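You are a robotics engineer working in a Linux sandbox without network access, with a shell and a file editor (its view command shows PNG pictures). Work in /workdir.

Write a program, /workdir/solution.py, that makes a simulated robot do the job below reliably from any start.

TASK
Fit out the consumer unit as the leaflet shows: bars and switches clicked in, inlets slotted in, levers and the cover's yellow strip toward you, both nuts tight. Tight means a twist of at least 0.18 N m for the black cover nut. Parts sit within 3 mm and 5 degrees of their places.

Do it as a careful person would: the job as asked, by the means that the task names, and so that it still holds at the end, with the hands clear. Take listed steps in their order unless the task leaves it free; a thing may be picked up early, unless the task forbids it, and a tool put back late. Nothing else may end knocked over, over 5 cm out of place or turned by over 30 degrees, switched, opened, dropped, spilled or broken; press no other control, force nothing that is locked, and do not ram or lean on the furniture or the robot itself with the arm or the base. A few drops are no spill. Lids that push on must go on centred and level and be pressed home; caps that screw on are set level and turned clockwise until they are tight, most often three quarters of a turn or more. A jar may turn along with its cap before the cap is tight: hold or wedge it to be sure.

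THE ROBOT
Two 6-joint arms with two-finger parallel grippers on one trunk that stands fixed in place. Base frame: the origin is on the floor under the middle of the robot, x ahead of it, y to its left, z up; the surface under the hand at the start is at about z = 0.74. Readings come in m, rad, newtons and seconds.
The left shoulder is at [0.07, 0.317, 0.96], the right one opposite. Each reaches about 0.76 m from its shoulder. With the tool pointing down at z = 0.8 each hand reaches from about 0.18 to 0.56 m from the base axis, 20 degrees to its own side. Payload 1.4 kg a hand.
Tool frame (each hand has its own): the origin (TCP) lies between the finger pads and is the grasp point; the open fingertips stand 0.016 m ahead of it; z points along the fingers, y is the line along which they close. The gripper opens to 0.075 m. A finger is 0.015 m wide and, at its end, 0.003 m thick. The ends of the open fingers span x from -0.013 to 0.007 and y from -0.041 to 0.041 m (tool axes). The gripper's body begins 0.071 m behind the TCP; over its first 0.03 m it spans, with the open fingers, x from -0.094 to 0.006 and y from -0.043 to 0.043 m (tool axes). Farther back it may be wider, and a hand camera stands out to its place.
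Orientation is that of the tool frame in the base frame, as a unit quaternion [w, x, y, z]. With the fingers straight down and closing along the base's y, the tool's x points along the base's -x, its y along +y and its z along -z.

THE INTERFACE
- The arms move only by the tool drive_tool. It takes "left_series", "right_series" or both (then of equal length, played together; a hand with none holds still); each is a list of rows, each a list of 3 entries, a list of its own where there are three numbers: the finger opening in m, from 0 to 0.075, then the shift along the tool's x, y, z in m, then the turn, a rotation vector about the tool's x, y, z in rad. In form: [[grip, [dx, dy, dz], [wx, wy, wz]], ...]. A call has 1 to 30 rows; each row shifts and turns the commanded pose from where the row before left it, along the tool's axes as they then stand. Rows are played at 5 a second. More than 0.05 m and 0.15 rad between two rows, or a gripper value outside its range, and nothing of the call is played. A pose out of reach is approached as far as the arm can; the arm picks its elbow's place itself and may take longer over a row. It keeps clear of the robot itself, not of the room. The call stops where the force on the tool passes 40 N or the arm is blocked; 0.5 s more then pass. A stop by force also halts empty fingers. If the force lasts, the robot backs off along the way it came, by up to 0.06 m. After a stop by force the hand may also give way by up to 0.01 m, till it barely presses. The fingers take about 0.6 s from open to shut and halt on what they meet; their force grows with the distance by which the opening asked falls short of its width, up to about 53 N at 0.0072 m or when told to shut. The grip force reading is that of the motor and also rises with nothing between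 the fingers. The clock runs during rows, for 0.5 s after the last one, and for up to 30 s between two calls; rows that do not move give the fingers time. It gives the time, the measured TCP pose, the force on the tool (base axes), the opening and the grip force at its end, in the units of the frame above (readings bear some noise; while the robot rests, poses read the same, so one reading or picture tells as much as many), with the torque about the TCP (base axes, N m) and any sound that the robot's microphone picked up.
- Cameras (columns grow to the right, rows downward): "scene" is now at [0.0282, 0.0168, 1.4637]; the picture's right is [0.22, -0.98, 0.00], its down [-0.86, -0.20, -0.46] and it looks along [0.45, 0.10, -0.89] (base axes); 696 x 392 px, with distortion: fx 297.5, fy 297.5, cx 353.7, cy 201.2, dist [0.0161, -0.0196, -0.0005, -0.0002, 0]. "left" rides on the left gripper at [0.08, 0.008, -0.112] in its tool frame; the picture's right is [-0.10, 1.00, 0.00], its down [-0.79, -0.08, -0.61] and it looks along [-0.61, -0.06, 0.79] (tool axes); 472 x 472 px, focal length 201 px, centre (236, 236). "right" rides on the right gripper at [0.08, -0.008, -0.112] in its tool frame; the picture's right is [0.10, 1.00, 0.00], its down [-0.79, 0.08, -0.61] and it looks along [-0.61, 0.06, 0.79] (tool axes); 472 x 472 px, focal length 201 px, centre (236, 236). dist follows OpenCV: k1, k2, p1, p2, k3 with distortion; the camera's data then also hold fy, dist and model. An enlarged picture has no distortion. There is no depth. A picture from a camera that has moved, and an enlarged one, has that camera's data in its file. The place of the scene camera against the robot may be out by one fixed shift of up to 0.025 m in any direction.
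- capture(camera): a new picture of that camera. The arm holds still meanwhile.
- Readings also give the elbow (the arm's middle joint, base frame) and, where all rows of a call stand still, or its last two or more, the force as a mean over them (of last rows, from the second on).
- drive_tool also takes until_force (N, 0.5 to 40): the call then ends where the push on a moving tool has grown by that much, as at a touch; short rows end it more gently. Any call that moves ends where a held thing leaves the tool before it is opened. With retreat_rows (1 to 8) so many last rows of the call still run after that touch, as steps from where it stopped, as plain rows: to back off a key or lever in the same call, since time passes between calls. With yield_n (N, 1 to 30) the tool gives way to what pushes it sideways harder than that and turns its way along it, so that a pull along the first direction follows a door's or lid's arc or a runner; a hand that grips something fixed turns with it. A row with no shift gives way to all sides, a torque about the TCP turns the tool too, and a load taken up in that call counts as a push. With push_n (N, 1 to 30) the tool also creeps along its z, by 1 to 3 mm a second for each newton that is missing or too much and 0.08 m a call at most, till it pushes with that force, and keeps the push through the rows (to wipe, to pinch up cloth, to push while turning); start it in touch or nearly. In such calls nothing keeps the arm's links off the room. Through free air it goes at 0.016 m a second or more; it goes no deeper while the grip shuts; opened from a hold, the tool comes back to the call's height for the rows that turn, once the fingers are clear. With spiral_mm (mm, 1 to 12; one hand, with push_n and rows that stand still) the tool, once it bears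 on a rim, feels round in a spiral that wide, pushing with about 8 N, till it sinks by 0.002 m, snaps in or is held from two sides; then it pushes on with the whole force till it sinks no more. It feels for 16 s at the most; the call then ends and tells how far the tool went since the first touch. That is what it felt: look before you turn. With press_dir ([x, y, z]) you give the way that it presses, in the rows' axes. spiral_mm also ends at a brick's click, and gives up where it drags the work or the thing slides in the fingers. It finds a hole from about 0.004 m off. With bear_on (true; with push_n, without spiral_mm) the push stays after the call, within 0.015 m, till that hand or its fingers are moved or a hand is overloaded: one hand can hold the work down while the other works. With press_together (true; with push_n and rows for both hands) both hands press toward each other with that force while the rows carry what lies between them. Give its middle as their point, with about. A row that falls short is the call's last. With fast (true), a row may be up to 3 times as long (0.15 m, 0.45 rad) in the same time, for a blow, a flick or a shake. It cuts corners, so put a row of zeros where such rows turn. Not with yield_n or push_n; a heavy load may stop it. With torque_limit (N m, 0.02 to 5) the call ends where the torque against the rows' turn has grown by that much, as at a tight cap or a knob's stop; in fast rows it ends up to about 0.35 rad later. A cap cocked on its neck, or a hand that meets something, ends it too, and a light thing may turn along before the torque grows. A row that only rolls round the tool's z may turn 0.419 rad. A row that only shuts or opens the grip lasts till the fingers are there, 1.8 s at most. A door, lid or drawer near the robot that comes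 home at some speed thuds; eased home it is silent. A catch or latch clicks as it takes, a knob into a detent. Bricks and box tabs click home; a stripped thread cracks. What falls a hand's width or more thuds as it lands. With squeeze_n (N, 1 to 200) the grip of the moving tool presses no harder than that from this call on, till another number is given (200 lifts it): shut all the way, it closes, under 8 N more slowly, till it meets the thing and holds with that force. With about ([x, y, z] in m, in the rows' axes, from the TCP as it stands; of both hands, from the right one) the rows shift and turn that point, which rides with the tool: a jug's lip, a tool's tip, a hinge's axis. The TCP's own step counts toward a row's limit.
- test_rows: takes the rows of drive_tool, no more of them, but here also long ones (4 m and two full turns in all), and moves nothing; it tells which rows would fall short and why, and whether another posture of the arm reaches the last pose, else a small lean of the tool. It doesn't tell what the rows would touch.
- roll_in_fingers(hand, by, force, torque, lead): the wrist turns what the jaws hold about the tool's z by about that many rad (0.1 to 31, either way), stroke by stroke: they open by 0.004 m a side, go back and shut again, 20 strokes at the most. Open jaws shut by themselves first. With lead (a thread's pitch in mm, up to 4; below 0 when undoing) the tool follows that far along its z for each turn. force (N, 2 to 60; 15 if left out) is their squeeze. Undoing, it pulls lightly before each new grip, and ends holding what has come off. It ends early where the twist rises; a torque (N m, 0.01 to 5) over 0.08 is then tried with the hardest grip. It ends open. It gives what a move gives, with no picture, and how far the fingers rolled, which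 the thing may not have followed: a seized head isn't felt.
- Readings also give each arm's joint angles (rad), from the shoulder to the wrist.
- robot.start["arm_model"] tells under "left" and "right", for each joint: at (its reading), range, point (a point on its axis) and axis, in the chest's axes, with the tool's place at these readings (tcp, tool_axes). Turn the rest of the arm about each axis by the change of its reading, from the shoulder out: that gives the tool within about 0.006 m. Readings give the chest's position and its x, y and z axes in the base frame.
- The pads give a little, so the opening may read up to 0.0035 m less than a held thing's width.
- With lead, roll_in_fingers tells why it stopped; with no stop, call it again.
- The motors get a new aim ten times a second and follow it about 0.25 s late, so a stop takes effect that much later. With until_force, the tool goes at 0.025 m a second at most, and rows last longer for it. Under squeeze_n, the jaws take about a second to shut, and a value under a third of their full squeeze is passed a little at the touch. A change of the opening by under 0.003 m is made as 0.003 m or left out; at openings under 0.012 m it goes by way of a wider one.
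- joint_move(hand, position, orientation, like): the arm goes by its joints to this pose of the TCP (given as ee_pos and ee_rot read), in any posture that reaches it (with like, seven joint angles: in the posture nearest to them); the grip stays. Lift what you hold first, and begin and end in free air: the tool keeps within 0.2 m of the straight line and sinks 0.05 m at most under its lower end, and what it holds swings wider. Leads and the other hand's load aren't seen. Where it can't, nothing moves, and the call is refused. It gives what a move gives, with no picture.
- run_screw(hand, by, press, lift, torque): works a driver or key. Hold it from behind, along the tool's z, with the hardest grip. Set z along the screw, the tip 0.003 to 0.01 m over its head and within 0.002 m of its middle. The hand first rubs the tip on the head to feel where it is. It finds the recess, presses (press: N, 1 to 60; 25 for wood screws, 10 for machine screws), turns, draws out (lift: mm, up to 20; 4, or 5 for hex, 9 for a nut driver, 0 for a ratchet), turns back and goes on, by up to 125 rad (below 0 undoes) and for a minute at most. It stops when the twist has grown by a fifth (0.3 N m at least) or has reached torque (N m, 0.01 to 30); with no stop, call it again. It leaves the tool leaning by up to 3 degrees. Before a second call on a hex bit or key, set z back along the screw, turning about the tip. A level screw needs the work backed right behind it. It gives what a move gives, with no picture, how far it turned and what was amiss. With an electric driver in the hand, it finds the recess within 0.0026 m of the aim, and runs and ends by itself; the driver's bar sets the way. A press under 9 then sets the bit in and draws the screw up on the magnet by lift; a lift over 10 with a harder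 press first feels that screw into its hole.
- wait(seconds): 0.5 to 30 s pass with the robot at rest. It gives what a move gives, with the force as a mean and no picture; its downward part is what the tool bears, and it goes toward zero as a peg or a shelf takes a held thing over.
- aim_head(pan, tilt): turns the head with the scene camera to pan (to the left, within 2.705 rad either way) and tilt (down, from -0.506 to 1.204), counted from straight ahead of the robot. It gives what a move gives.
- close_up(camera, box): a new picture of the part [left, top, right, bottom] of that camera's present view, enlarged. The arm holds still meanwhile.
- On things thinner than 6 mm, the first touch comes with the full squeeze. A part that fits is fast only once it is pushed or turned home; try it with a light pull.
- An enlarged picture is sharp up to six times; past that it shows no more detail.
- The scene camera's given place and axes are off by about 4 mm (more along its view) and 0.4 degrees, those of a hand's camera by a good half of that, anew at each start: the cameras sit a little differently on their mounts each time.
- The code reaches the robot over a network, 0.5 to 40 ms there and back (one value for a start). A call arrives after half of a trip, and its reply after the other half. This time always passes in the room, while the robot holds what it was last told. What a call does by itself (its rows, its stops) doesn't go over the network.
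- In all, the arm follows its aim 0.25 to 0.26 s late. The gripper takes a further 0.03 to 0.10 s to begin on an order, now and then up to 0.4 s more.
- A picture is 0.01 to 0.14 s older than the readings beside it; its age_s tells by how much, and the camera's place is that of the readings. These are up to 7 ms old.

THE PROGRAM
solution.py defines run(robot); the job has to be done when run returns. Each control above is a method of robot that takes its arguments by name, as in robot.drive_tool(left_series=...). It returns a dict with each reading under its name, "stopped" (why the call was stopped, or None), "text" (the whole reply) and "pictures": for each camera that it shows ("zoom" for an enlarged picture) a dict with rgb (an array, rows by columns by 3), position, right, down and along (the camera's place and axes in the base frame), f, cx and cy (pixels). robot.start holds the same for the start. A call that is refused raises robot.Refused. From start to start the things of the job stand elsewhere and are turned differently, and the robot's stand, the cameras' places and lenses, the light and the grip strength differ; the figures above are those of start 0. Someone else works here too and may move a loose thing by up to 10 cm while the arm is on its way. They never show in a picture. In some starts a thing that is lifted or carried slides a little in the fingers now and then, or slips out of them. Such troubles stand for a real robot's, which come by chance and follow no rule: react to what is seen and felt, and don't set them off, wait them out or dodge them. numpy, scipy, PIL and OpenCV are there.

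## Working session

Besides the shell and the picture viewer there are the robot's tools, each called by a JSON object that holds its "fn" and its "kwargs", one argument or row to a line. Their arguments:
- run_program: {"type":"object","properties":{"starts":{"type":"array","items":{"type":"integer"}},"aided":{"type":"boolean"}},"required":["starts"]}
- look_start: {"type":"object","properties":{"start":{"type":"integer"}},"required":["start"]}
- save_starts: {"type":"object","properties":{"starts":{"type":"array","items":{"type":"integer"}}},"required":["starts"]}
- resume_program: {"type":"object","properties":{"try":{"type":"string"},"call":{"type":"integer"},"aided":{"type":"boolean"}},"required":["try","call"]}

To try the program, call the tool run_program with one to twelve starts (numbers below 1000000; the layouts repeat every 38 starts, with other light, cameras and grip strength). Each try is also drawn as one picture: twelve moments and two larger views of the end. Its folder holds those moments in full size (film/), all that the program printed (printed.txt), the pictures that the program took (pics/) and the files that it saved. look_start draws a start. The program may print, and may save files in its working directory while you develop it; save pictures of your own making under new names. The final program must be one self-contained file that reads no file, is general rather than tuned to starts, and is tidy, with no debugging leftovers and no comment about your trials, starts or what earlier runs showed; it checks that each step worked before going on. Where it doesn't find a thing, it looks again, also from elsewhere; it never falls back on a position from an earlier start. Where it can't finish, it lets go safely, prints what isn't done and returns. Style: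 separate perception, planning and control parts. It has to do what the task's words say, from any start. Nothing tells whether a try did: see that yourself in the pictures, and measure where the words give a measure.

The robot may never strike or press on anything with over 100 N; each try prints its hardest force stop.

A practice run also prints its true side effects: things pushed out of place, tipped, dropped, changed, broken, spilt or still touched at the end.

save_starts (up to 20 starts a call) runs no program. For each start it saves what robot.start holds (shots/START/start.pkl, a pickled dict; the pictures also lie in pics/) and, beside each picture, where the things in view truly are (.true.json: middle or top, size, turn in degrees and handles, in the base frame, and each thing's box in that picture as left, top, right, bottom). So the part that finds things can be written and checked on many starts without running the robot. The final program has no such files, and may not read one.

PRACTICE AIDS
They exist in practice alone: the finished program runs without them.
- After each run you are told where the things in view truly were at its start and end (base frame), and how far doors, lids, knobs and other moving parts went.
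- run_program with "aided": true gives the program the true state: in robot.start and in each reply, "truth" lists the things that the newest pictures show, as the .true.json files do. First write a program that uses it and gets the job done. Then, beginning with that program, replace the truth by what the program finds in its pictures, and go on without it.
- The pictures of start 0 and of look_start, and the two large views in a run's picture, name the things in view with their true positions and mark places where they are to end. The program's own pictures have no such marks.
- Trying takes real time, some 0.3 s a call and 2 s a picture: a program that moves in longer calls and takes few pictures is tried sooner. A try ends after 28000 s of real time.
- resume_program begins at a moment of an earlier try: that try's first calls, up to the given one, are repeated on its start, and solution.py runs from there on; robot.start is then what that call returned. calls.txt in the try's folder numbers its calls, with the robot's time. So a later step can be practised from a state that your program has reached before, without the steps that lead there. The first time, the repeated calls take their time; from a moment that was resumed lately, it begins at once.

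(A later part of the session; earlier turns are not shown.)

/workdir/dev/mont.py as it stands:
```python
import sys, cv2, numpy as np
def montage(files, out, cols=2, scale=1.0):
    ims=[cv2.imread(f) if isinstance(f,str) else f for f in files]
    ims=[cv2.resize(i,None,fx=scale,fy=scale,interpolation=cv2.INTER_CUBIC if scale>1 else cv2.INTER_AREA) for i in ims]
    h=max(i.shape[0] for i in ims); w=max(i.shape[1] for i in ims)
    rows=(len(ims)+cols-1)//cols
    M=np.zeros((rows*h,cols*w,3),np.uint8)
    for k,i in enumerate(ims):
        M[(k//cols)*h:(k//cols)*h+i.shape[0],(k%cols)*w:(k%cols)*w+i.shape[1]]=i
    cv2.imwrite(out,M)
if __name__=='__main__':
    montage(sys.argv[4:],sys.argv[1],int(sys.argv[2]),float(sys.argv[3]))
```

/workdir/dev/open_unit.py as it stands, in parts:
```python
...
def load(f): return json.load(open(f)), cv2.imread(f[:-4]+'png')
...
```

View /tmp/chk/open.png

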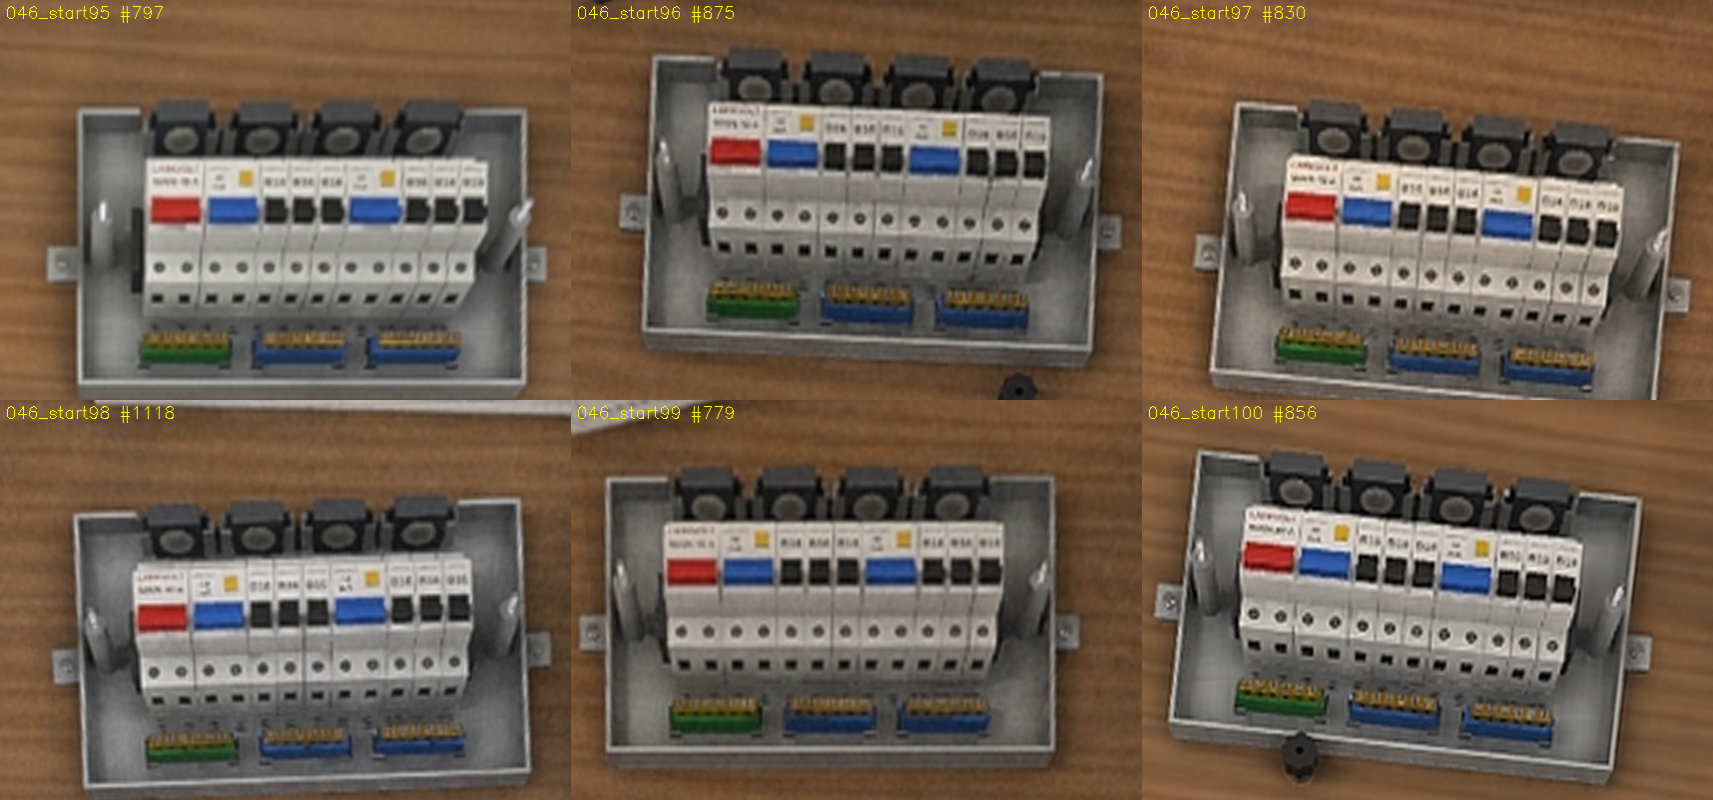

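{"fn": "run_program", "kwargs": {
  "starts": [101,102,103,104,105,106]
}}

```text
start 101: the program ran to its end; ended at 1741 s after 999 calls; force stops 0; side effects: none; picture: runs/047_start101/film.png
truly, at the start (base frame, m): cable inlet middle [0.309, 0.404, 0.758], turned -146.0 degrees; cable inlet middle [0.312, 0.036, 0.758], turned 138.0 degrees; cable inlet middle [0.27, -0.087, 0.758], turned 26.0 degrees; cable inlet middle [0.32, -0.263, 0.758], turned -66.0 degrees; white front cover middle [0.512, -0.442, 0.763], turned -176.0 degrees; red main switch middle [0.547, 0.294, 0.758], turned -104.0 degrees; blue earth leakage switch middle [0.422, 0.471, 0.758], turned -94.0 degrees; narrow circuit breaker middle [0.563, 0.15, 0.776], turned -104.0 degrees; narrow circuit breaker middle [0.444, 0.375, 0.776], turned -83.0 degrees; narrow circuit breaker middle [0.353, 0.327, 0.776], turned -101.0 degrees; blue earth leakage switch middle [0.635, 0.423, 0.758], turned 111.0 degrees; narrow circuit breaker middle [0.313, 0.248, 0.776], turned -76.0 degrees; narrow circuit breaker middle [0.421, 0.235, 0.776], turned -113.0 degrees; narrow circuit breaker middle [0.368, 0.161, 0.776], turned -86.0 degrees; green earth bar middle [0.337, 0.105, 0.746], turned 4.0 degrees; blue neutral bar middle [0.328, 0.469, 0.746], turned 56.0 degrees
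truly, at the end (base frame, m): cable inlet middle [0.53, -0.134, 0.762], turned -93.0 degrees; cable inlet middle [0.533, -0.079, 0.762], turned -92.0 degrees; cable inlet middle [0.536, -0.023, 0.762], turned 87.0 degrees; white front cover middle [0.456, -0.046, 0.785], turned -93.0 degrees; red main switch middle [0.46, 0.045, 0.783], turned -93.0 degrees; blue earth leakage switch middle [0.458, 0.008, 0.783], turned -93.0 degrees; narrow circuit breaker middle [0.449, -0.146, 0.783], turned -93.0 degrees; narrow circuit breaker middle [0.454, -0.055, 0.783], turned -93.0 degrees; narrow circuit breaker middle [0.451, -0.11, 0.783], turned -93.0 degrees; blue earth leakage switch middle [0.452, -0.083, 0.783], turned -93.0 degrees; narrow circuit breaker middle [0.455, -0.037, 0.783], turned -94.0 degrees; narrow circuit breaker middle [0.45, -0.128, 0.783], turned -94.0 degrees; narrow circuit breaker middle [0.456, -0.019, 0.783], turned -93.0 degrees; green earth bar middle [0.393, 0.037, 0.756], turned 87.0 degrees; black cover nut middle [0.447, -0.184, 0.809], turned -118.0 degrees; black cover nut middle [0.462, 0.092, 0.809], turned 138.0 degrees
The consumer unit is fitted out.

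start 102: the program ran to its end; ended at 902 s after 673 calls; force stops 0; side effects: none; picture: runs/047_start102/film.png
truly, at the start (base frame, m): cable inlet middle [0.297, 0.103, 0.758], turned -137.0 degrees; cable inlet middle [0.361, 0.076, 0.758], turned -115.0 degrees; cable inlet middle [0.308, -0.072, 0.758], turned 143.0 degrees; cable inlet middle [0.33, -0.242, 0.758], turned -73.0 degrees; white front cover middle [0.549, -0.468, 0.763], turned 177.0 degrees; red main switch middle [0.694, 0.397, 0.758], turned 40.0 degrees; blue earth leakage switch middle [0.642, 0.268, 0.758], turned -114.0 degrees; narrow circuit breaker middle [0.598, 0.107, 0.776], turned -94.0 degrees; narrow circuit breaker middle [0.554, 0.382, 0.776], turned -115.0 degrees; narrow circuit breaker middle [0.4, 0.318, 0.776], turned -108.0 degrees; blue earth leakage switch middle [0.426, 0.435, 0.758], turned 151.0 degrees; narrow circuit breaker middle [0.523, 0.275, 0.776], turned -94.0 degrees; narrow circuit breaker middle [0.468, 0.206, 0.776], turned -121.0 degrees; narrow circuit breaker middle [0.573, 0.175, 0.776], turned -77.0 degrees; green earth bar middle [0.322, 0.002, 0.746], turned -99.0 degrees; blue neutral bar middle [0.325, 0.188, 0.746], turned -39.0 degrees
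truly, at the end (base frame, m): cable inlet middle [0.59, -0.171, 0.762], turned 89.0 degrees; cable inlet middle [0.593, -0.003, 0.762], turned -91.0 degrees; cable inlet middle [0.592, -0.059, 0.762], turned 89.0 degrees; cable inlet middle [0.591, -0.115, 0.762], turned 89.0 degrees; white front cover middle [0.549, -0.468, 0.763], turned 177.0 degrees; red main switch middle [0.327, -0.077, 0.758], turned -79.0 degrees; blue earth leakage switch middle [0.642, 0.268, 0.758], turned -114.0 degrees; narrow circuit breaker middle [0.598, 0.107, 0.776], turned -94.0 degrees; narrow circuit breaker middle [0.554, 0.382, 0.776], turned -115.0 degrees; narrow circuit breaker middle [0.4, 0.318, 0.776], turned -108.0 degrees; blue earth leakage switch middle [0.426, 0.435, 0.758], turned 151.0 degrees; narrow circuit breaker middle [0.523, 0.275, 0.776], turned -94.0 degrees; narrow circuit breaker middle [0.468, 0.206, 0.776], turned -121.0 degrees; narrow circuit breaker middle [0.573, 0.175, 0.776], turned -77.0 degrees; green earth bar middle [0.447, -0.004, 0.756], turned 89.0 degrees; blue neutral bar middle [0.446, -0.084, 0.756], turned -91.0 degrees
Setback at the main switch (part 8): the main switch is not where it should be.
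Setback at the main switch (part 8): the main switch is not where it should be.
Setback at the main switch (part 8): the main switch is not where it should be.
Setback at the main switch (part 8): the main switch is not where it should be.
Setback at the main switch (part 8): the main switch is not where it should be.
Setback at the main switch (part 8): the main switch is not where it should be.
Setback at the main switch (part 8): the main switch is not where it should be.
Setback at the main switch (part 8): the main switch is not where it should be.
Setback at the main switch (part 8): the main switch is not where it should be.
Setback at the main switch (part 8): the main switch is not where it should be.
Setback at the main switch (part 8): the main switch is not where it should be.
Setback at the main switch (part 8): the main switch is not where it should be.
Setback at the main switch (part 8): the main switch is not where it should be.
Setback at the main switch (part 8): the main switch is not where it should be.
Setback at the main switch (part 8): the main switch is not where it should be.
Setback at the main switch (part 8): the main switch is not where it should be.
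Setback at the main switch (part 8): the main switch is not where it should be.
Stopping: the main switch is not where it should be.
Not done: main switch (part 8), leakage switch (part 9), breaker (part 10), breaker (part 11), breaker (part 12), leakage switch (part 13), breaker (part 14), breaker (part 15), breaker (part 16), cover (part 17), nut (part 18), nut (part 19).

start 103: the program ran to its end; ended at 1781 s after 1016 calls; force stops 0; side effects: none; picture: runs/047_start103/film.png
truly, at the start (base frame, m): cable inlet middle [0.279, 0.171, 0.758], turned -99.0 degrees; cable inlet middle [0.299, 0.029, 0.758], turned -140.0 degrees; cable inlet middle [0.24, -0.049, 0.758], turned 92.0 degrees; cable inlet middle [0.346, -0.038, 0.758], turned -100.0 degrees; white front cover middle [0.482, -0.379, 0.763], turned 157.0 degrees; red main switch middle [0.315, 0.53, 0.758], turned 93.0 degrees; blue earth leakage switch middle [0.534, 0.55, 0.758], turned 167.0 degrees; narrow circuit breaker middle [0.482, 0.283, 0.776], turned -85.0 degrees; narrow circuit breaker middle [0.377, 0.463, 0.776], turned -94.0 degrees; narrow circuit breaker middle [0.336, 0.389, 0.776], turned -82.0 degrees; blue earth leakage switch middle [0.489, 0.393, 0.758], turned 31.0 degrees; narrow circuit breaker middle [0.275, 0.255, 0.776], turned -52.0 degrees; narrow circuit breaker middle [0.38, 0.281, 0.776], turned -100.0 degrees; narrow circuit breaker middle [0.379, 0.231, 0.776], turned -85.0 degrees; green earth bar middle [0.208, 0.093, 0.746], turned 95.0 degrees; blue neutral bar middle [0.193, 0.442, 0.746], turned -117.0 degrees
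truly, at the end (base frame, m): cable inlet middle [0.517, 0.12, 0.762], turned -82.0 degrees; cable inlet middle [0.532, 0.009, 0.762], turned -81.0 degrees; cable inlet middle [0.525, 0.065, 0.762], turned 98.0 degrees; cable inlet middle [0.54, -0.046, 0.762], turned -82.0 degrees; white front cover middle [0.449, 0.027, 0.785], turned -82.0 degrees; red main switch middle [0.436, 0.117, 0.782], turned -82.0 degrees; blue earth leakage switch middle [0.442, 0.081, 0.783], turned -83.0 degrees; narrow circuit breaker middle [0.45, 0.017, 0.783], turned -83.0 degrees; narrow circuit breaker middle [0.463, -0.073, 0.783], turned -83.0 degrees; narrow circuit breaker middle [0.46, -0.055, 0.783], turned -83.0 degrees; blue earth leakage switch middle [0.454, -0.01, 0.783], turned -82.0 degrees; narrow circuit breaker middle [0.448, 0.035, 0.783], turned -83.0 degrees; narrow circuit breaker middle [0.458, -0.037, 0.783], turned -83.0 degrees; narrow circuit breaker middle [0.445, 0.054, 0.783], turned -83.0 degrees; green earth bar middle [0.373, 0.097, 0.756], turned -82.0 degrees; blue neutral bar middle [0.384, 0.018, 0.756], turned -82.0 degrees
Setback at the earth bar (part 1): the earth bar is not where it should be.
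The consumer unit is fitted out.

start 104: the program ran to its end; ended at 1890 s after 1049 calls; force stops 0; side effects: none; picture: runs/047_start104/film.png
truly, at the start (base frame, m): cable inlet middle [0.661, 0.179, 0.758], turned 12.0 degrees; cable inlet middle [0.37, 0.087, 0.758], turned 17.0 degrees; cable inlet middle [0.39, -0.184, 0.758], turned 36.0 degrees; cable inlet middle [0.322, -0.255, 0.758], turned -11.0 degrees; white front cover middle [0.485, -0.463, 0.763], turned 178.0 degrees; red main switch middle [0.357, 0.263, 0.758], turned -124.0 degrees; blue earth leakage switch middle [0.745, 0.262, 0.758], turned -142.0 degrees; narrow circuit breaker middle [0.731, 0.059, 0.776], turned -111.0 degrees; narrow circuit breaker middle [0.495, 0.316, 0.776], turned -81.0 degrees; narrow circuit breaker middle [0.543, 0.273, 0.776], turned -95.0 degrees; blue earth leakage switch middle [0.521, 0.453, 0.758], turned -106.0 degrees; narrow circuit breaker middle [0.528, 0.23, 0.776], turned -98.0 degrees; narrow circuit breaker middle [0.532, 0.182, 0.776], turned -103.0 degrees; narrow circuit breaker middle [0.465, 0.117, 0.776], turned -121.0 degrees; green earth bar middle [0.655, 0.336, 0.746], turned -104.0 degrees; blue neutral bar middle [0.422, 0.413, 0.746], turned 162.0 degrees
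truly, at the end (base frame, m): white front cover middle [0.543, -0.099, 0.785], turned -90.0 degrees; red main switch middle [0.543, -0.008, 0.783], turned -90.0 degrees; blue earth leakage switch middle [0.543, -0.135, 0.783], turned -90.0 degrees; narrow circuit breaker middle [0.543, -0.199, 0.783], turned -90.0 degrees; narrow circuit breaker middle [0.543, -0.09, 0.783], turned -90.0 degrees; narrow circuit breaker middle [0.543, -0.163, 0.783], turned -90.0 degrees; blue earth leakage switch middle [0.543, -0.044, 0.783], turned -90.0 degrees; narrow circuit breaker middle [0.543, -0.108, 0.783], turned -90.0 degrees; narrow circuit breaker middle [0.543, -0.181, 0.783], turned -91.0 degrees; narrow circuit breaker middle [0.543, -0.072, 0.783], turned -90.0 degrees; green earth bar middle [0.477, -0.019, 0.756], turned 90.0 degrees; black cover nut middle [0.543, 0.039, 0.809], turned -100.0 degrees; black cover nut middle [0.543, -0.237, 0.809], turned 102.0 degrees
The consumer unit is fitted out.

start 105: the program ran to its end; ended at 1306 s after 911 calls; force stops 0; side effects: none; picture: runs/047_start105/film.png
truly, at the start (base frame, m): cable inlet middle [0.316, -0.165, 0.758], turned 148.0 degrees; cable inlet middle [0.646, -0.122, 0.758], turned 93.0 degrees; cable inlet middle [0.298, -0.064, 0.758], turned 44.0 degrees; cable inlet middle [0.269, -0.215, 0.758], turned -151.0 degrees; white front cover middle [0.409, -0.481, 0.763], turned 1.0 degrees; red main switch middle [0.478, 0.398, 0.758], turned 106.0 degrees; blue earth leakage switch middle [0.727, 0.255, 0.758], turned -173.0 degrees; narrow circuit breaker middle [0.595, -0.004, 0.776], turned -100.0 degrees; narrow circuit breaker middle [0.534, 0.249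, 0.776], turned -112.0 degrees; narrow circuit breaker middle [0.406, 0.193, 0.776], turned -75.0 degrees; blue earth leakage switch middle [0.634, 0.138, 0.758], turned 50.0 degrees; narrow circuit breaker middle [0.514, 0.174, 0.776], turned -108.0 degrees; narrow circuit breaker middle [0.5, 0.126, 0.776], turned -85.0 degrees; narrow circuit breaker middle [0.482, 0.042, 0.776], turned -81.0 degrees; green earth bar middle [0.564, 0.334, 0.746], turned 103.0 degrees; blue neutral bar middle [0.412, 0.331, 0.746], turned -7.0 degrees
truly, at the end (base frame, m): cable inlet middle [0.582, -0.103, 0.762], turned -100.0 degrees; cable inlet middle [0.552, -0.269, 0.762], turned 80.0 degrees; cable inlet middle [0.562, -0.214, 0.762], turned -99.0 degrees; cable inlet middle [0.573, -0.158, 0.762], turned 79.0 degrees; white front cover middle [0.409, -0.481, 0.763], turned 1.0 degrees; red main switch middle [0.505, -0.082, 0.783], turned -100.0 degrees; blue earth leakage switch middle [0.727, 0.255, 0.758], turned -173.0 degrees; narrow circuit breaker middle [0.595, -0.004, 0.776], turned -100.0 degrees; narrow circuit breaker middle [0.534, 0.249, 0.776], turned -112.0 degrees; narrow circuit breaker middle [0.49, -0.163, 0.783], turned -101.0 degrees; blue earth leakage switch middle [0.499, -0.118, 0.783], turned -100.0 degrees; narrow circuit breaker middle [0.487, -0.181, 0.783], turned -101.0 degrees; narrow circuit breaker middle [0.5, 0.126, 0.776], turned -85.0 degrees; narrow circuit breaker middle [0.494, -0.145, 0.783], turned -101.0 degrees; green earth bar middle [0.438, -0.081, 0.756], turned -100.0 degrees; blue neutral bar middle [0.409, -0.239, 0.756], turned 80.0 degrees
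Setback at the leakage switch (part 13): the leakage switch is not where it should be.
Setback at the leakage switch (part 13): the leakage switch is not where it should be.
Setback at the leakage switch (part 13): the leakage switch is not where it should be.
Setback at the leakage switch (part 13): the leakage switch is not where it should be.
Setback at the leakage switch (part 13): the leakage switch is not where it should be.
Setback at the leakage switch (part 13): the leakage switch is not where it should be.
Setback at the leakage switch (part 13): the leakage switch is not where it should be.
Setback at the leakage switch (part 13): the leakage switch is not where it should be.
Setback at the leakage switch (part 13): the leakage switch is not where it should be.
Setback at the leakage switch (part 13): the leakage switch is not where it should be.
Setback at the leakage switch (part 13): the leakage switch is not where it should be.
Setback at the leakage switch (part 13): the leakage switch is not where it should be.
Setback at the leakage switch (part 13): the leakage switch is not where it should be.
Setback at the leakage switch (part 13): the leakage switch is not where it should be.
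Setback at the leakage switch (part 13): the leakage switch is not where it should be.
Setback at the leakage switch (part 13): the leakage switch is not where it should be.
Setback at the leakage switch (part 13): the leakage switch is not where it should be.
Setback at the leakage switch (part 13): the leakage switch is not where it should be.
Stopping: the leakage switch is not where it should be.
Not done: leakage switch (part 13), breaker (part 14), breaker (part 15), breaker (part 16), cover (part 17), nut (part 18), nut (part 19).

start 106: the program ran to its end; ended at 1798 s after 1010 calls; force stops 0; side effects: none; picture: runs/047_start106/film.png
truly, at the start (base frame, m): cable inlet middle [0.319, 0.197, 0.758], turned 127.0 degrees; cable inlet middle [0.36, -0.154, 0.758], turned 76.0 degrees; cable inlet middle [0.418, 0.113, 0.758], turned -9.0 degrees; cable inlet middle [0.368, -0.342, 0.758], turned 175.0 degrees; white front cover middle [0.442, -0.558, 0.763], turned -29.0 degrees; red main switch middle [0.654, 0.353, 0.758], turned -97.0 degrees; blue earth leakage switch middle [0.602, 0.221, 0.776], turned -88.0 degrees; narrow circuit breaker middle [0.619, 0.06, 0.776], turned -130.0 degrees; narrow circuit breaker middle [0.502, 0.268, 0.776], turned -100.0 degrees; narrow circuit breaker middle [0.463, 0.223, 0.776], turned -90.0 degrees; blue earth leakage switch middle [0.714, 0.188, 0.758], turned 161.0 degrees; narrow circuit breaker middle [0.479, 0.166, 0.776], turned -86.0 degrees; narrow circuit breaker middle [0.514, 0.115, 0.776], turned -92.0 degrees; narrow circuit breaker middle [0.446, 0.058, 0.776], turned -92.0 degrees; green earth bar middle [0.36, 0.296, 0.746], turned -81.0 degrees; blue neutral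 bar middle [0.346, 0.079, 0.746], turned 89.0 degrees
truly, at the end (base frame, m): cable inlet middle [0.59, -0.075, 0.762], turned -95.0 degrees; cable inlet middle [0.576, -0.242, 0.762], turned 85.0 degrees; cable inlet middle [0.585, -0.131, 0.762], turned 85.0 degrees; white front cover middle [0.503, -0.151, 0.785], turned -95.0 degrees; red main switch middle [0.51, -0.062, 0.783], turned -95.0 degrees; blue earth leakage switch middle [0.507, -0.098, 0.783], turned -94.0 degrees; narrow circuit breaker middle [0.494, -0.252, 0.783], turned -95.0 degrees; narrow circuit breaker middle [0.497, -0.216, 0.783], turned -95.0 degrees; narrow circuit breaker middle [0.503, -0.143, 0.783], turned -96.0 degrees; blue earth leakage switch middle [0.5, -0.189, 0.783], turned -95.0 degrees; narrow circuit breaker middle [0.502, -0.161, 0.783], turned -95.0 degrees; narrow circuit breaker middle [0.496, -0.234, 0.783], turned -95.0 degrees; narrow circuit breaker middle [0.505, -0.125, 0.782], turned -95.0 degrees; blue neutral bar middle [0.437, -0.147, 0.756], turned 85.0 degrees; black cover nut middle [0.491, -0.29, 0.809], turned 64.0 degrees; black cover nut middle [0.514, -0.015, 0.809], turned 82.0 degrees
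The consumer unit is fitted out.
```

```bash
cd /workdir/runs; python3 - <<'E'
import glob,json,cv2,numpy as np
out=[]
for run in ('047_start102','047_start105'):
    n=lambda f:int(f.split('/')[-1].split('_')[0])
    fs=sorted(glob.glob(run+'/pics/*_zoom.json'),key=n)
    hs=[f for f in fs if json.load(open(f))['position'][2]<1.35]
    print(run,[(n(f),np.round(json.load(open(f))['position'],3).tolist()) for f in hs[-24:]])
    for f in (hs[-20],hs[-18],hs[-17],hs[-1]):
        im=cv2.resize(cv2.imread(f[:-4]+'png'),(480,480)); cv2.putText(im,'%s %d'%(run,n(f)),(5,18),0,.55,(0,255,255),1); out.append(im)
cv2.imwrite('/tmp/m.png',np.vstack([np.hstack(out[:4]),np.hstack(out[4:])]))
E
```

```text
047_start102 [(323, [0.474, -0.17, 0.879]), (328, [0.471, -0.169, 0.925]), (335, [0.599, 0.321, 0.853]), (357, [0.597, 0.321, 0.853]), (378, [0.599, 0.319, 0.856]), (400, [0.598, 0.322, 0.852]), (422, [0.599, 0.322, 0.856]), (443, [0.601, 0.321, 0.857]), (465, [0.597, 0.32, 0.853]), (487, [0.598, 0.321, 0.853]), (508, [0.598, 0.321, 0.851]), (530, [0.596, 0.322, 0.851]), (551, [0.598, 0.321, 0.855]), (573, [0.6, 0.32, 0.854]), (594, [0.6, 0.321, 0.856]), (616, [0.598, 0.322, 0.852]), (637, [0.598, 0.323, 0.852]), (659, [0.598, 0.321, 0.854]), (680, [0.6, 0.322, 0.854]), (702, [0.598, 0.323, 0.854]), (706, [0.596, 0.329, 0.79]), (710, [0.6, 0.326, 0.857]), (712, [0.31, 0.033, 0.854]), (718, [0.314, 0.034, 0.857])]
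047_start105 [(572, [0.409, -0.03, 0.918]), (575, [0.413, -0.034, 0.978]), (578, [0.495, -0.111, 0.983]), (580, [0.496, -0.104, 0.957]), (583, [0.496, -0.103, 0.924]), (592, [0.497, -0.102, 0.984]), (598, [0.567, 0.24, 0.887]), (619, [0.569, 0.241, 0.889]), (641, [0.569, 0.242, 0.889]), (662, [0.568, 0.24, 0.889]), (683, [0.569, 0.242, 0.89]), (705, [0.569, 0.241, 0.891]), (726, [0.568, 0.241, 0.89]), (748, [0.57, 0.24, 0.89]), (769, [0.568, 0.24, 0.889]), (790, [0.566, 0.242, 0.889]), (812, [0.568, 0.241, 0.89]), (833, [0.568, 0.243, 0.888]), (854, [0.567, 0.24, 0.889]), (876, [0.568, 0.24, 0.89]), (897, [0.566, 0.241, 0.887]), (918, [0.568, 0.242, 0.89]), (940, [0.568, 0.239, 0.888]), (961, [0.569, 0.241, 0.889])]
```

View /tmp/m.png

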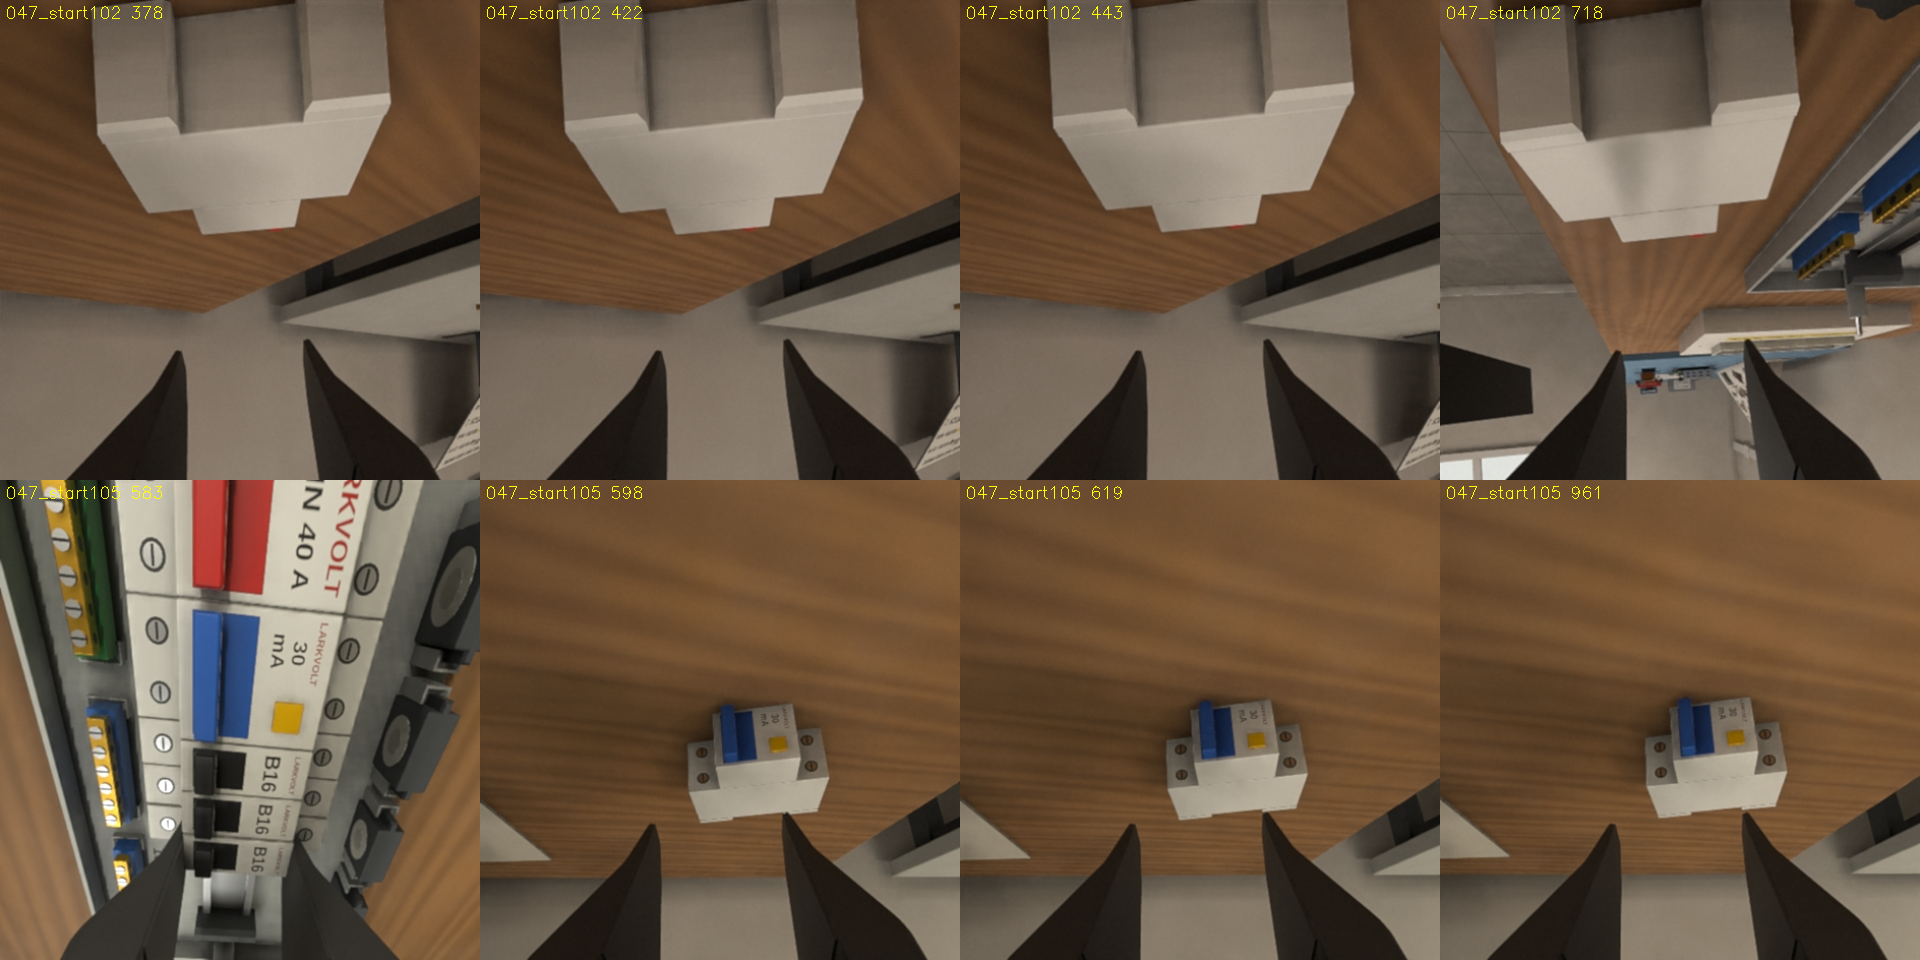

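```bash
cd /workdir/dev && cp ../solution.py /workdir/dev/final_v1.py && cat exp9.py devlib.py build.sh
```

```text
_run=run
def run(robot):
  try: _run(Spy(robot))
  except Exception: say(traceback.format_exc())
  import resource; say('mem',resource.getrusage(0).ru_maxrss//1000,'cpu',time.process_time())
  finish()

import time, pickle, os, traceback
cv2.setNumThreads(1); np.seterr(invalid="ignore")
np.set_printoptions(precision=1,suppress=True,linewidth=200,floatmode='fixed')
_LOG=[]; _F=open('log.txt','w'); _T0=time.time(); _N=[0]
os.makedirs('v',exist_ok=True)
def log(*a): _LOG.append(a)
def say(*a):
    print('%4.0f'%(time.time()-_T0),*[('%.2f'%x if isinstance(x,(float,np.floating)) else '(%.2f,%d)'%x if isinstance(x,tuple) and len(x)==2 and isinstance(x[1],int) else x) for x in a],file=_F,flush=True)
def keep(pic,outline=None):
    _N[0]+=1; s=2 if pic.rgb.shape[1]<800 else 1
    im=cv2.resize(np.ascontiguousarray(pic.rgb[:,:,::-1]),None,fx=s,fy=s,interpolation=cv2.INTER_CUBIC)
    if outline is not None and len(outline.pixels):
        off,cl=outline.search(3)
        for (u,v),o,c in zip(outline.pixels,off,cl):
            cv2.circle(im,(int(((u+.5)*s-.5)*16),int(((v+.5)*s-.5)*16)),18,(0,255,0) if abs(o)<1.2 and c>0.3 else ((0,255,255) if c>0.3 else (0,0,255)),-1,cv2.LINE_AA,4)
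    cv2.imwrite('v/%03d.jpg'%_N[0],im,[1,80]); return '#%d'%_N[0]
def show(arm,fit,start,rough):
    T=arm.pose
    say('  look',keep(fit.picture,fit.outlines[0]),arm.hand[0],fit.support(),'R'*int(rough),'corr',(T[:3,3]-start[:3,3])/MM,'%.1f'%(gap(T,start)[1]/DEG),*(['held',fit.support(arm.held)] if arm.held else []))
def finish(): pickle.dump(_LOG,open('log.pkl','wb'))
class Spy:
    STD=('stops so far','clock','left_','right_','chest','head pan','left joints allow','right joints allow')
    def __init__(s,r): s.r=r; s.start=r.start; s.Refused=r.Refused; s.n=0
    def __getattr__(s,name):
        def call(**k):
            s.n+=1; rep=getattr(s.r,name)(**k)
            if name not in ('capture','close_up','test_rows') or 'heard' in rep['text']:
                odd=[l for l in rep['text'].split('\n') if not l.startswith(s.STD)]
                if odd: say('   !!',s.n,name,' | '.join(odd)[:600],[k for k in rep if not k.startswith(s.STD+('text','stopped','pictures'))])
            return rep
        return call
def err(A,B): D=inv(A)@B; return np.r_[D[:3,3]/MM,rotvec(D)/DEG]
import gzip
class _P(pickle.Pickler):
    def persistent_id(s,o):
        if isinstance(o,Spy): return 'robot'
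        if isinstance(o,type) and globals().get(o.__name__) is o: return o.__name__
def checkpoint(job,tag,*extra):
    os.makedirs('ck',exist_ok=True)
    with gzip.open('ck/%d.pkl'%job.robot.n,'wb',1) as f: _P(f).dump((job,)+extra)
    say('  CK',job.robot.n,tag)
    import ctypes; ctypes.CDLL('libc.so.6').malloc_trim(0)
def restore(robot,run,n):
    import glob
    spy=Spy(robot); spy.n=n
    class U(pickle.Unpickler):
        def persistent_load(s,i): return spy if i=='robot' else globals()[i]
    return U(gzip.open(glob.glob('/workdir/runs/%s*/ck/%d.pkl'%(run,n))[0])).load()
_TR=collections.Counter()
def count_trouble(step):
    _TR[id(step)]+=1
    if _TR[id(step)]>=4: raise KeyError('too many troubles')
#!/bin/bash
# usage: build.sh [exp file]   (dev build with logging)
cd /workdir; cat dev/src/*.py dev/devlib.py ${1:+dev/$1} > solution.py; python3 -m py_compile solution.py; rm -rf __pycache__
```

```bash
cd /workdir/dev && ./build.sh exp9.py && wc -l ../solution.py
```

```text
2638 ../solution.py
```

{"fn": "run_program", "kwargs": {
  "starts": [102,105]
}}

```text
start 102: the program ran to its end; ended at 1899 s after 1040 calls; force stops 0; side effects: none; picture: runs/048_start102/film.png
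truly, at the start (base frame, m): cable inlet middle [0.297, 0.103, 0.758], turned -137.0 degrees; cable inlet middle [0.361, 0.076, 0.758], turned -115.0 degrees; cable inlet middle [0.308, -0.072, 0.758], turned 143.0 degrees; cable inlet middle [0.33, -0.242, 0.758], turned -73.0 degrees; white front cover middle [0.549, -0.468, 0.763], turned 177.0 degrees; red main switch middle [0.694, 0.397, 0.758], turned 40.0 degrees; blue earth leakage switch middle [0.642, 0.268, 0.758], turned -114.0 degrees; narrow circuit breaker middle [0.598, 0.107, 0.776], turned -94.0 degrees; narrow circuit breaker middle [0.554, 0.382, 0.776], turned -115.0 degrees; narrow circuit breaker middle [0.4, 0.318, 0.776], turned -108.0 degrees; blue earth leakage switch middle [0.426, 0.435, 0.758], turned 151.0 degrees; narrow circuit breaker middle [0.523, 0.275, 0.776], turned -94.0 degrees; narrow circuit breaker middle [0.468, 0.206, 0.776], turned -121.0 degrees; narrow circuit breaker middle [0.573, 0.175, 0.776], turned -77.0 degrees; green earth bar middle [0.322, 0.002, 0.746], turned -99.0 degrees; blue neutral bar middle [0.325, 0.188, 0.746], turned -39.0 degrees
truly, at the end (base frame, m): white front cover middle [0.512, -0.085, 0.785], turned -91.0 degrees; red main switch middle [0.513, 0.005, 0.783], turned -91.0 degrees; blue earth leakage switch middle [0.511, -0.122, 0.783], turned -91.0 degrees; narrow circuit breaker middle [0.51, -0.186, 0.783], turned -92.0 degrees; narrow circuit breaker middle [0.51, -0.149, 0.783], turned -91.0 degrees; narrow circuit breaker middle [0.512, -0.058, 0.783], turned -92.0 degrees; blue earth leakage switch middle [0.513, -0.031, 0.783], turned -91.0 degrees; narrow circuit breaker middle [0.511, -0.095, 0.783], turned -92.0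 degrees; narrow circuit breaker middle [0.512, -0.076, 0.783], turned -92.0 degrees; narrow circuit breaker middle [0.51, -0.167, 0.783], turned -91.0 degrees; black cover nut middle [0.509, -0.223, 0.809], turned 88.0 degrees; black cover nut middle [0.514, 0.052, 0.809], turned 90.0 degrees
The consumer unit is fitted out.

start 105: the program ran to its end; ended at 1059 s after 663 calls; force stops 0; side effects: none; picture: runs/048_start105/film.png
truly, at the start (base frame, m): cable inlet middle [0.316, -0.165, 0.758], turned 148.0 degrees; cable inlet middle [0.646, -0.122, 0.758], turned 93.0 degrees; cable inlet middle [0.298, -0.064, 0.758], turned 44.0 degrees; cable inlet middle [0.269, -0.215, 0.758], turned -151.0 degrees; white front cover middle [0.409, -0.481, 0.763], turned 1.0 degrees; red main switch middle [0.478, 0.398, 0.758], turned 106.0 degrees; blue earth leakage switch middle [0.727, 0.255, 0.758], turned -173.0 degrees; narrow circuit breaker middle [0.595, -0.004, 0.776], turned -100.0 degrees; narrow circuit breaker middle [0.534, 0.249, 0.776], turned -112.0 degrees; narrow circuit breaker middle [0.406, 0.193, 0.776], turned -75.0 degrees; blue earth leakage switch middle [0.634, 0.138, 0.758], turned 50.0 degrees; narrow circuit breaker middle [0.514, 0.174, 0.776], turned -108.0 degrees; narrow circuit breaker middle [0.5, 0.126, 0.776], turned -85.0 degrees; narrow circuit breaker middle [0.482, 0.042, 0.776], turned -81.0 degrees; green earth bar middle [0.564, 0.334, 0.746], turned 103.0 degrees; blue neutral bar middle [0.412, 0.331, 0.746], turned -7.0 degrees
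truly, at the end (base frame, m): cable inlet middle [0.583, -0.104, 0.762], turned -100.0 degrees; cable inlet middle [0.552, -0.269, 0.762], turned 80.0 degrees; cable inlet middle [0.562, -0.214, 0.762], turned -100.0 degrees; cable inlet middle [0.572, -0.159, 0.762], turned 79.0 degrees; white front cover middle [0.409, -0.481, 0.763], turned 1.0 degrees; red main switch middle [0.505, -0.082, 0.783], turned -100.0 degrees; blue earth leakage switch middle [0.727, 0.255, 0.758], turned -173.0 degrees; narrow circuit breaker middle [0.595, -0.004, 0.776], turned -100.0 degrees; narrow circuit breaker middle [0.534, 0.249, 0.776], turned -112.0 degrees; narrow circuit breaker middle [0.49, -0.163, 0.783], turned -101.0 degrees; blue earth leakage switch middle [0.499, -0.118, 0.783], turned -100.0 degrees; narrow circuit breaker middle [0.487, -0.181, 0.783], turned -101.0 degrees; narrow circuit breaker middle [0.5, 0.126, 0.776], turned -85.0 degrees; narrow circuit breaker middle [0.494, -0.145, 0.783], turned -101.0 degrees; green earth bar middle [0.438, -0.081, 0.756], turned -100.0 degrees; blue neutral bar middle [0.409, -0.239, 0.756], turned 80.0 degrees
Setback at the neutral bar (part 3): the fingers did not close on the neutral bar.
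Setback at the leakage switch (part 13): the leakage switch is not where it should be.
Setback at the leakage switch (part 13): the leakage switch is not where it should be.
Setback at the leakage switch (part 13): the leakage switch is not where it should be.
Not done: leakage switch (part 13), breaker (part 14), breaker (part 15), breaker (part 16), cover (part 17), nut (part 18), nut (part 19).
```

```bash
cd /workdir/runs && grep -n "part 13" 048_start105/log.txt | head -3; awk '/part 13/{f=1} f' 048_start105/log.txt | cut -c1-200 | head -40; echo ------; awk '/part 8\)/{f=1} f' 048_start102/log.txt | cut -c1-200 | head -14
```

```text
373: 972 leakage switch (part 13) call 590 leakage switch [716.5 256.1 757.9] left 4.25 set down tilt 35 44.20 skew 0 lean 0
379: 998 leakage switch (part 13) call 612 leakage switch [716.5 256.1 757.9] left 4.25 set down tilt 35 44.20 skew 0 lean 0
385:1021 leakage switch (part 13) call 633 leakage switch [716.5 256.1 757.9] left 4.25 set down tilt 35 44.20 skew 0 lean 0
 972 leakage switch (part 13) call 590 leakage switch [716.5 256.1 757.9] left 4.25 set down tilt 35 44.20 skew 0 lean 0
 983   look #153 l (0.04,112)  corr [0.0 0.0 0.0] 0.0
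 984   found [] #154
 984 TROUBLE the leakage switch is not where it should be
 997   found [('leakage switch', array([716.5, 256.1, 757.9]), array([1.0, 0.0, 0.0]), (0.9, np.float64(0.92)))] #155
 997   CK 612 move
 998 leakage switch (part 13) call 612 leakage switch [716.5 256.1 757.9] left 4.25 set down tilt 35 44.20 skew 0 lean 0
1005   look #156 l (0.04,111)  corr [0.0 0.0 0.0] 0.0
1006   found [] #157
1006 TROUBLE the leakage switch is not where it should be
1020   found [('leakage switch', array([716.5, 256.1, 757.9]), array([1.0, 0.0, 0.0]), (0.9, np.float64(0.93)))] #158
1020   CK 633 move
1021 leakage switch (part 13) call 633 leakage switch [716.5 256.1 757.9] left 4.25 set down tilt 35 44.20 skew 0 lean 0
1029   look #159 l (0.04,112)  corr [0.0 0.0 0.0] 0.0
1030   found [] #160
1030 TROUBLE the leakage switch is not where it should be
1043   found [('leakage switch', array([716.5, 256.1, 757.9]), array([1.0, 0.0, 0.0]), (0.9, np.float64(0.93)))] #161
1043   CK 654 move
1044 leakage switch (part 13) call 654 leakage switch [716.5 256.1 757.9] left 4.25 set down tilt 35 44.20 skew 0 lean 0
1051   look #162 l (0.02,118)  corr [0.0 0.0 0.0] 0.0
1053   found [] #163
1053 TROUBLE the leakage switch is not where it should be
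1059 Traceback (most recent call last):
  File "solution.py", line 2549, in do
    if self.advance(step):
       ~~~~~~~~~~~~^^^^^^
  File "solution.py", line 2534, in advance
    self.fetch(step)
    ~~~~~~~~~~^^^^^^
  File "solution.py", line 2519, in fetch
    due = self.close_on(body, move)
  File "solution.py", line 2181, in close_on
    if not self.identify(body, self.look_around(body)):
           ~~~~~~~~~~~~~^^^^^^^^^^^^^^^^^^^^^^^^^^^^^^
  File "solution.py", line 2166, in identify
    raise Trouble("the %s is not where it should be" % kind)
<run_path>.Trouble: the leakage switch is not where it should be

During handling of the above exception, another exception occurred:

------
 479 main switch (part 8) call 282 main switch [691.1 413.8 757.9] left 4.62 set down tilt 50 44.20 skew 0 lean 0
 490   look #83 l (0.79,68)  corr [ 0.6 -0.6  1.7] 0.1
 491   CK 290 move
 493 main switch (part 8) call 290 main switch [690.2 416.0 757.9] left 5.10 set down tilt 50 44.20 skew 0 lean 0
 495   look #84 l (0.81,74)  corr [ 0.2 -0.0  0.2] 0.0
 496   CK 294 move
 497 main switch (part 8) call 294 main switch [689.7 416.1 757.9] left 5.09 set down tilt 50 44.20 skew 0 lean 0
 500   look #85 l (0.81,70)  corr [-0.2  0.1 -0.1] 0.0
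 503   look #86 l (0.52,70)  corr [ 0.2 -0.0  0.2] 0.0
 503   at [-2.2 -1.9  1.0  0.8 -0.2  0.5]
 510   refit 0.53 0.56 False [ 0.1  0.2 -0.3  0.2  0.0  0.1]
 510   look #87 l (0.53,72)  corr [0.0 0.0 0.0] 0.0 held (0.53,72)
 510   hold [-0.4  0.2 -0.3  0.1 -0.6  0.2] 43.80 w 1.40
 516   look #88 l (0.74,604)  corr [ 0.2 -0.1  0.7] 0.2 held (0.64,71)
```

```bash
cd /workdir/dev && cat mv.sh && ./mv.sh 048_start105 2 0.8 153 154 && grep "call " ../runs/048_start105/log.txt | cut -c1-130
```

```text
#!/bin/bash
# mv.sh RUNGLOB cols scale n...
d=$(ls -d /workdir/runs/$1* | head -1); c=$2; s=$3; shift 3; f=""; for n in "$@"; do f="$f $d/v/$(printf %03d $n).jpg"; done
python3 /workdir/dev/mont.py /tmp/m.png $c $s $f
  72 earth bar (part 1) call 42 earth bar [554.3 334.6 746.5] left 4.03 set down tilt 20 60.00 skew 0 lean 0
  99 earth bar (part 1) call 59 earth bar [293.9  -2.5 746.5] right 2.81 set down tilt 50 60.00 skew 0 lean 0
 139 earth bar (part 1) call 82 earth bar [ 230.9 -659.8  753.0] right 1.17 final tilt 0 13.00 skew 0 lean 0
 176 neutral bar (part 2) call 107 neutral bar [359.2  33.6 746.5] left 2.91 set down tilt 50 60.00 skew 0 lean 0
 214 neutral bar (part 2) call 129 neutral bar [307.6  89.3 753.0] right 1.16 final tilt 0 13.00 skew 0 lean 0
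 256 neutral bar (part 3) call 156 neutral bar [400.9 331.4 746.5] left 3.87 set down tilt 20 60.00 skew 0 lean 0
 287 neutral bar (part 3) call 176 neutral bar [338.2  29.2 746.5] right 2.62 set down tilt 35 60.00 skew 0 lean 0
 322 neutral bar (part 3) call 204 neutral bar [294.0  51.4 746.5] right 3.69 set down tilt 0 60.00 skew 0 lean 0
 352 neutral bar (part 3) call 223 neutral bar [ 233.4 -658.0  746.5] right 2.62 set down tilt 35 60.00 skew 0 lean 0
 382 neutral bar (part 3) call 242 neutral bar [ 294.0 -659.7  753.0] right 1.14 final tilt 0 13.00 skew 0 lean 0
 419 inlet (part 4) call 265 inlet [ 303.9 -164.2  758.0] right 1.57 final tilt 25 14.80 skew 0 lean 0
 468 inlet (part 5) call 287 inlet [ 257.4 -213.6  758.0] right 1.33 final tilt 15 14.80 skew 0 lean 0
 510 inlet (part 6) call 310 inlet [286.9 -62.9 758.0] right 1.20 final tilt 10 14.80 skew 0 lean 0
 552 inlet (part 7) call 332 inlet [ 634.0 -120.9  758.0] right 2.24 final tilt 35 44.00 skew 0 lean 0
 587 main switch (part 8) call 355 main switch [466.7 398.5 757.9] left 2.45 set down tilt 35 44.20 skew 0 lean 0
 620 main switch (part 8) call 376 main switch [ 311.4 -163.7  776.5] right 1.24 final tilt 15 44.20 skew 0 lean 0
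 658 leakage switch (part 9) call 403 leakage switch [622.9 138.6 757.9] left 4.03 set down tilt 25 44.00 skew 0 lean 0
 690 leakage switch (part 9) call 425 leakage switch [431.7 390.8 757.9] left 2.38 set down tilt 40 44.20 skew 0 lean 0
 723 leakage switch (part 9) call 443 leakage switch [ 307.7 -164.9  776.5] right 1.18 final tilt 10 44.20 skew 0 lean 0
 775 breaker (part 10) call 470 breaker [470.7  43.0 776.5] right 1.92 final tilt 20 44.20 skew 0 lean 0
 814 breaker (part 11) call 494 breaker [394.2 194.2 776.5] left 2.42 set down tilt 5 44.20 skew 0 lean 0
 845 breaker (part 11) call 514 breaker [340.6  27.0 776.5] right 1.39 final tilt 5 44.20 skew 0 lean 0
 886 breaker (part 12) call 541 breaker [503.0 175.0 776.5] left 2.38 set down tilt 5 44.20 skew 0 lean 0
 919 breaker (part 12) call 560 breaker [340.6  29.2 776.5] right 1.32 final tilt 0 44.20 skew 0 lean 0
 972 leakage switch (part 13) call 590 leakage switch [716.5 256.1 757.9] left 4.25 set down tilt 35 44.20 skew 0 lean 0
 998 leakage switch (part 13) call 612 leakage switch [716.5 256.1 757.9] left 4.25 set down tilt 35 44.20 skew 0 lean 0
1021 leakage switch (part 13) call 633 leakage switch [716.5 256.1 757.9] left 4.25 set down tilt 35 44.20 skew 0 lean 0
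1044 leakage switch (part 13) call 654 leakage switch [716.5 256.1 757.9] left 4.25 set down tilt 35 44.20 skew 0 lean 0
1059 Traceback (most recent call last):
Traceback (most recent call last):
```

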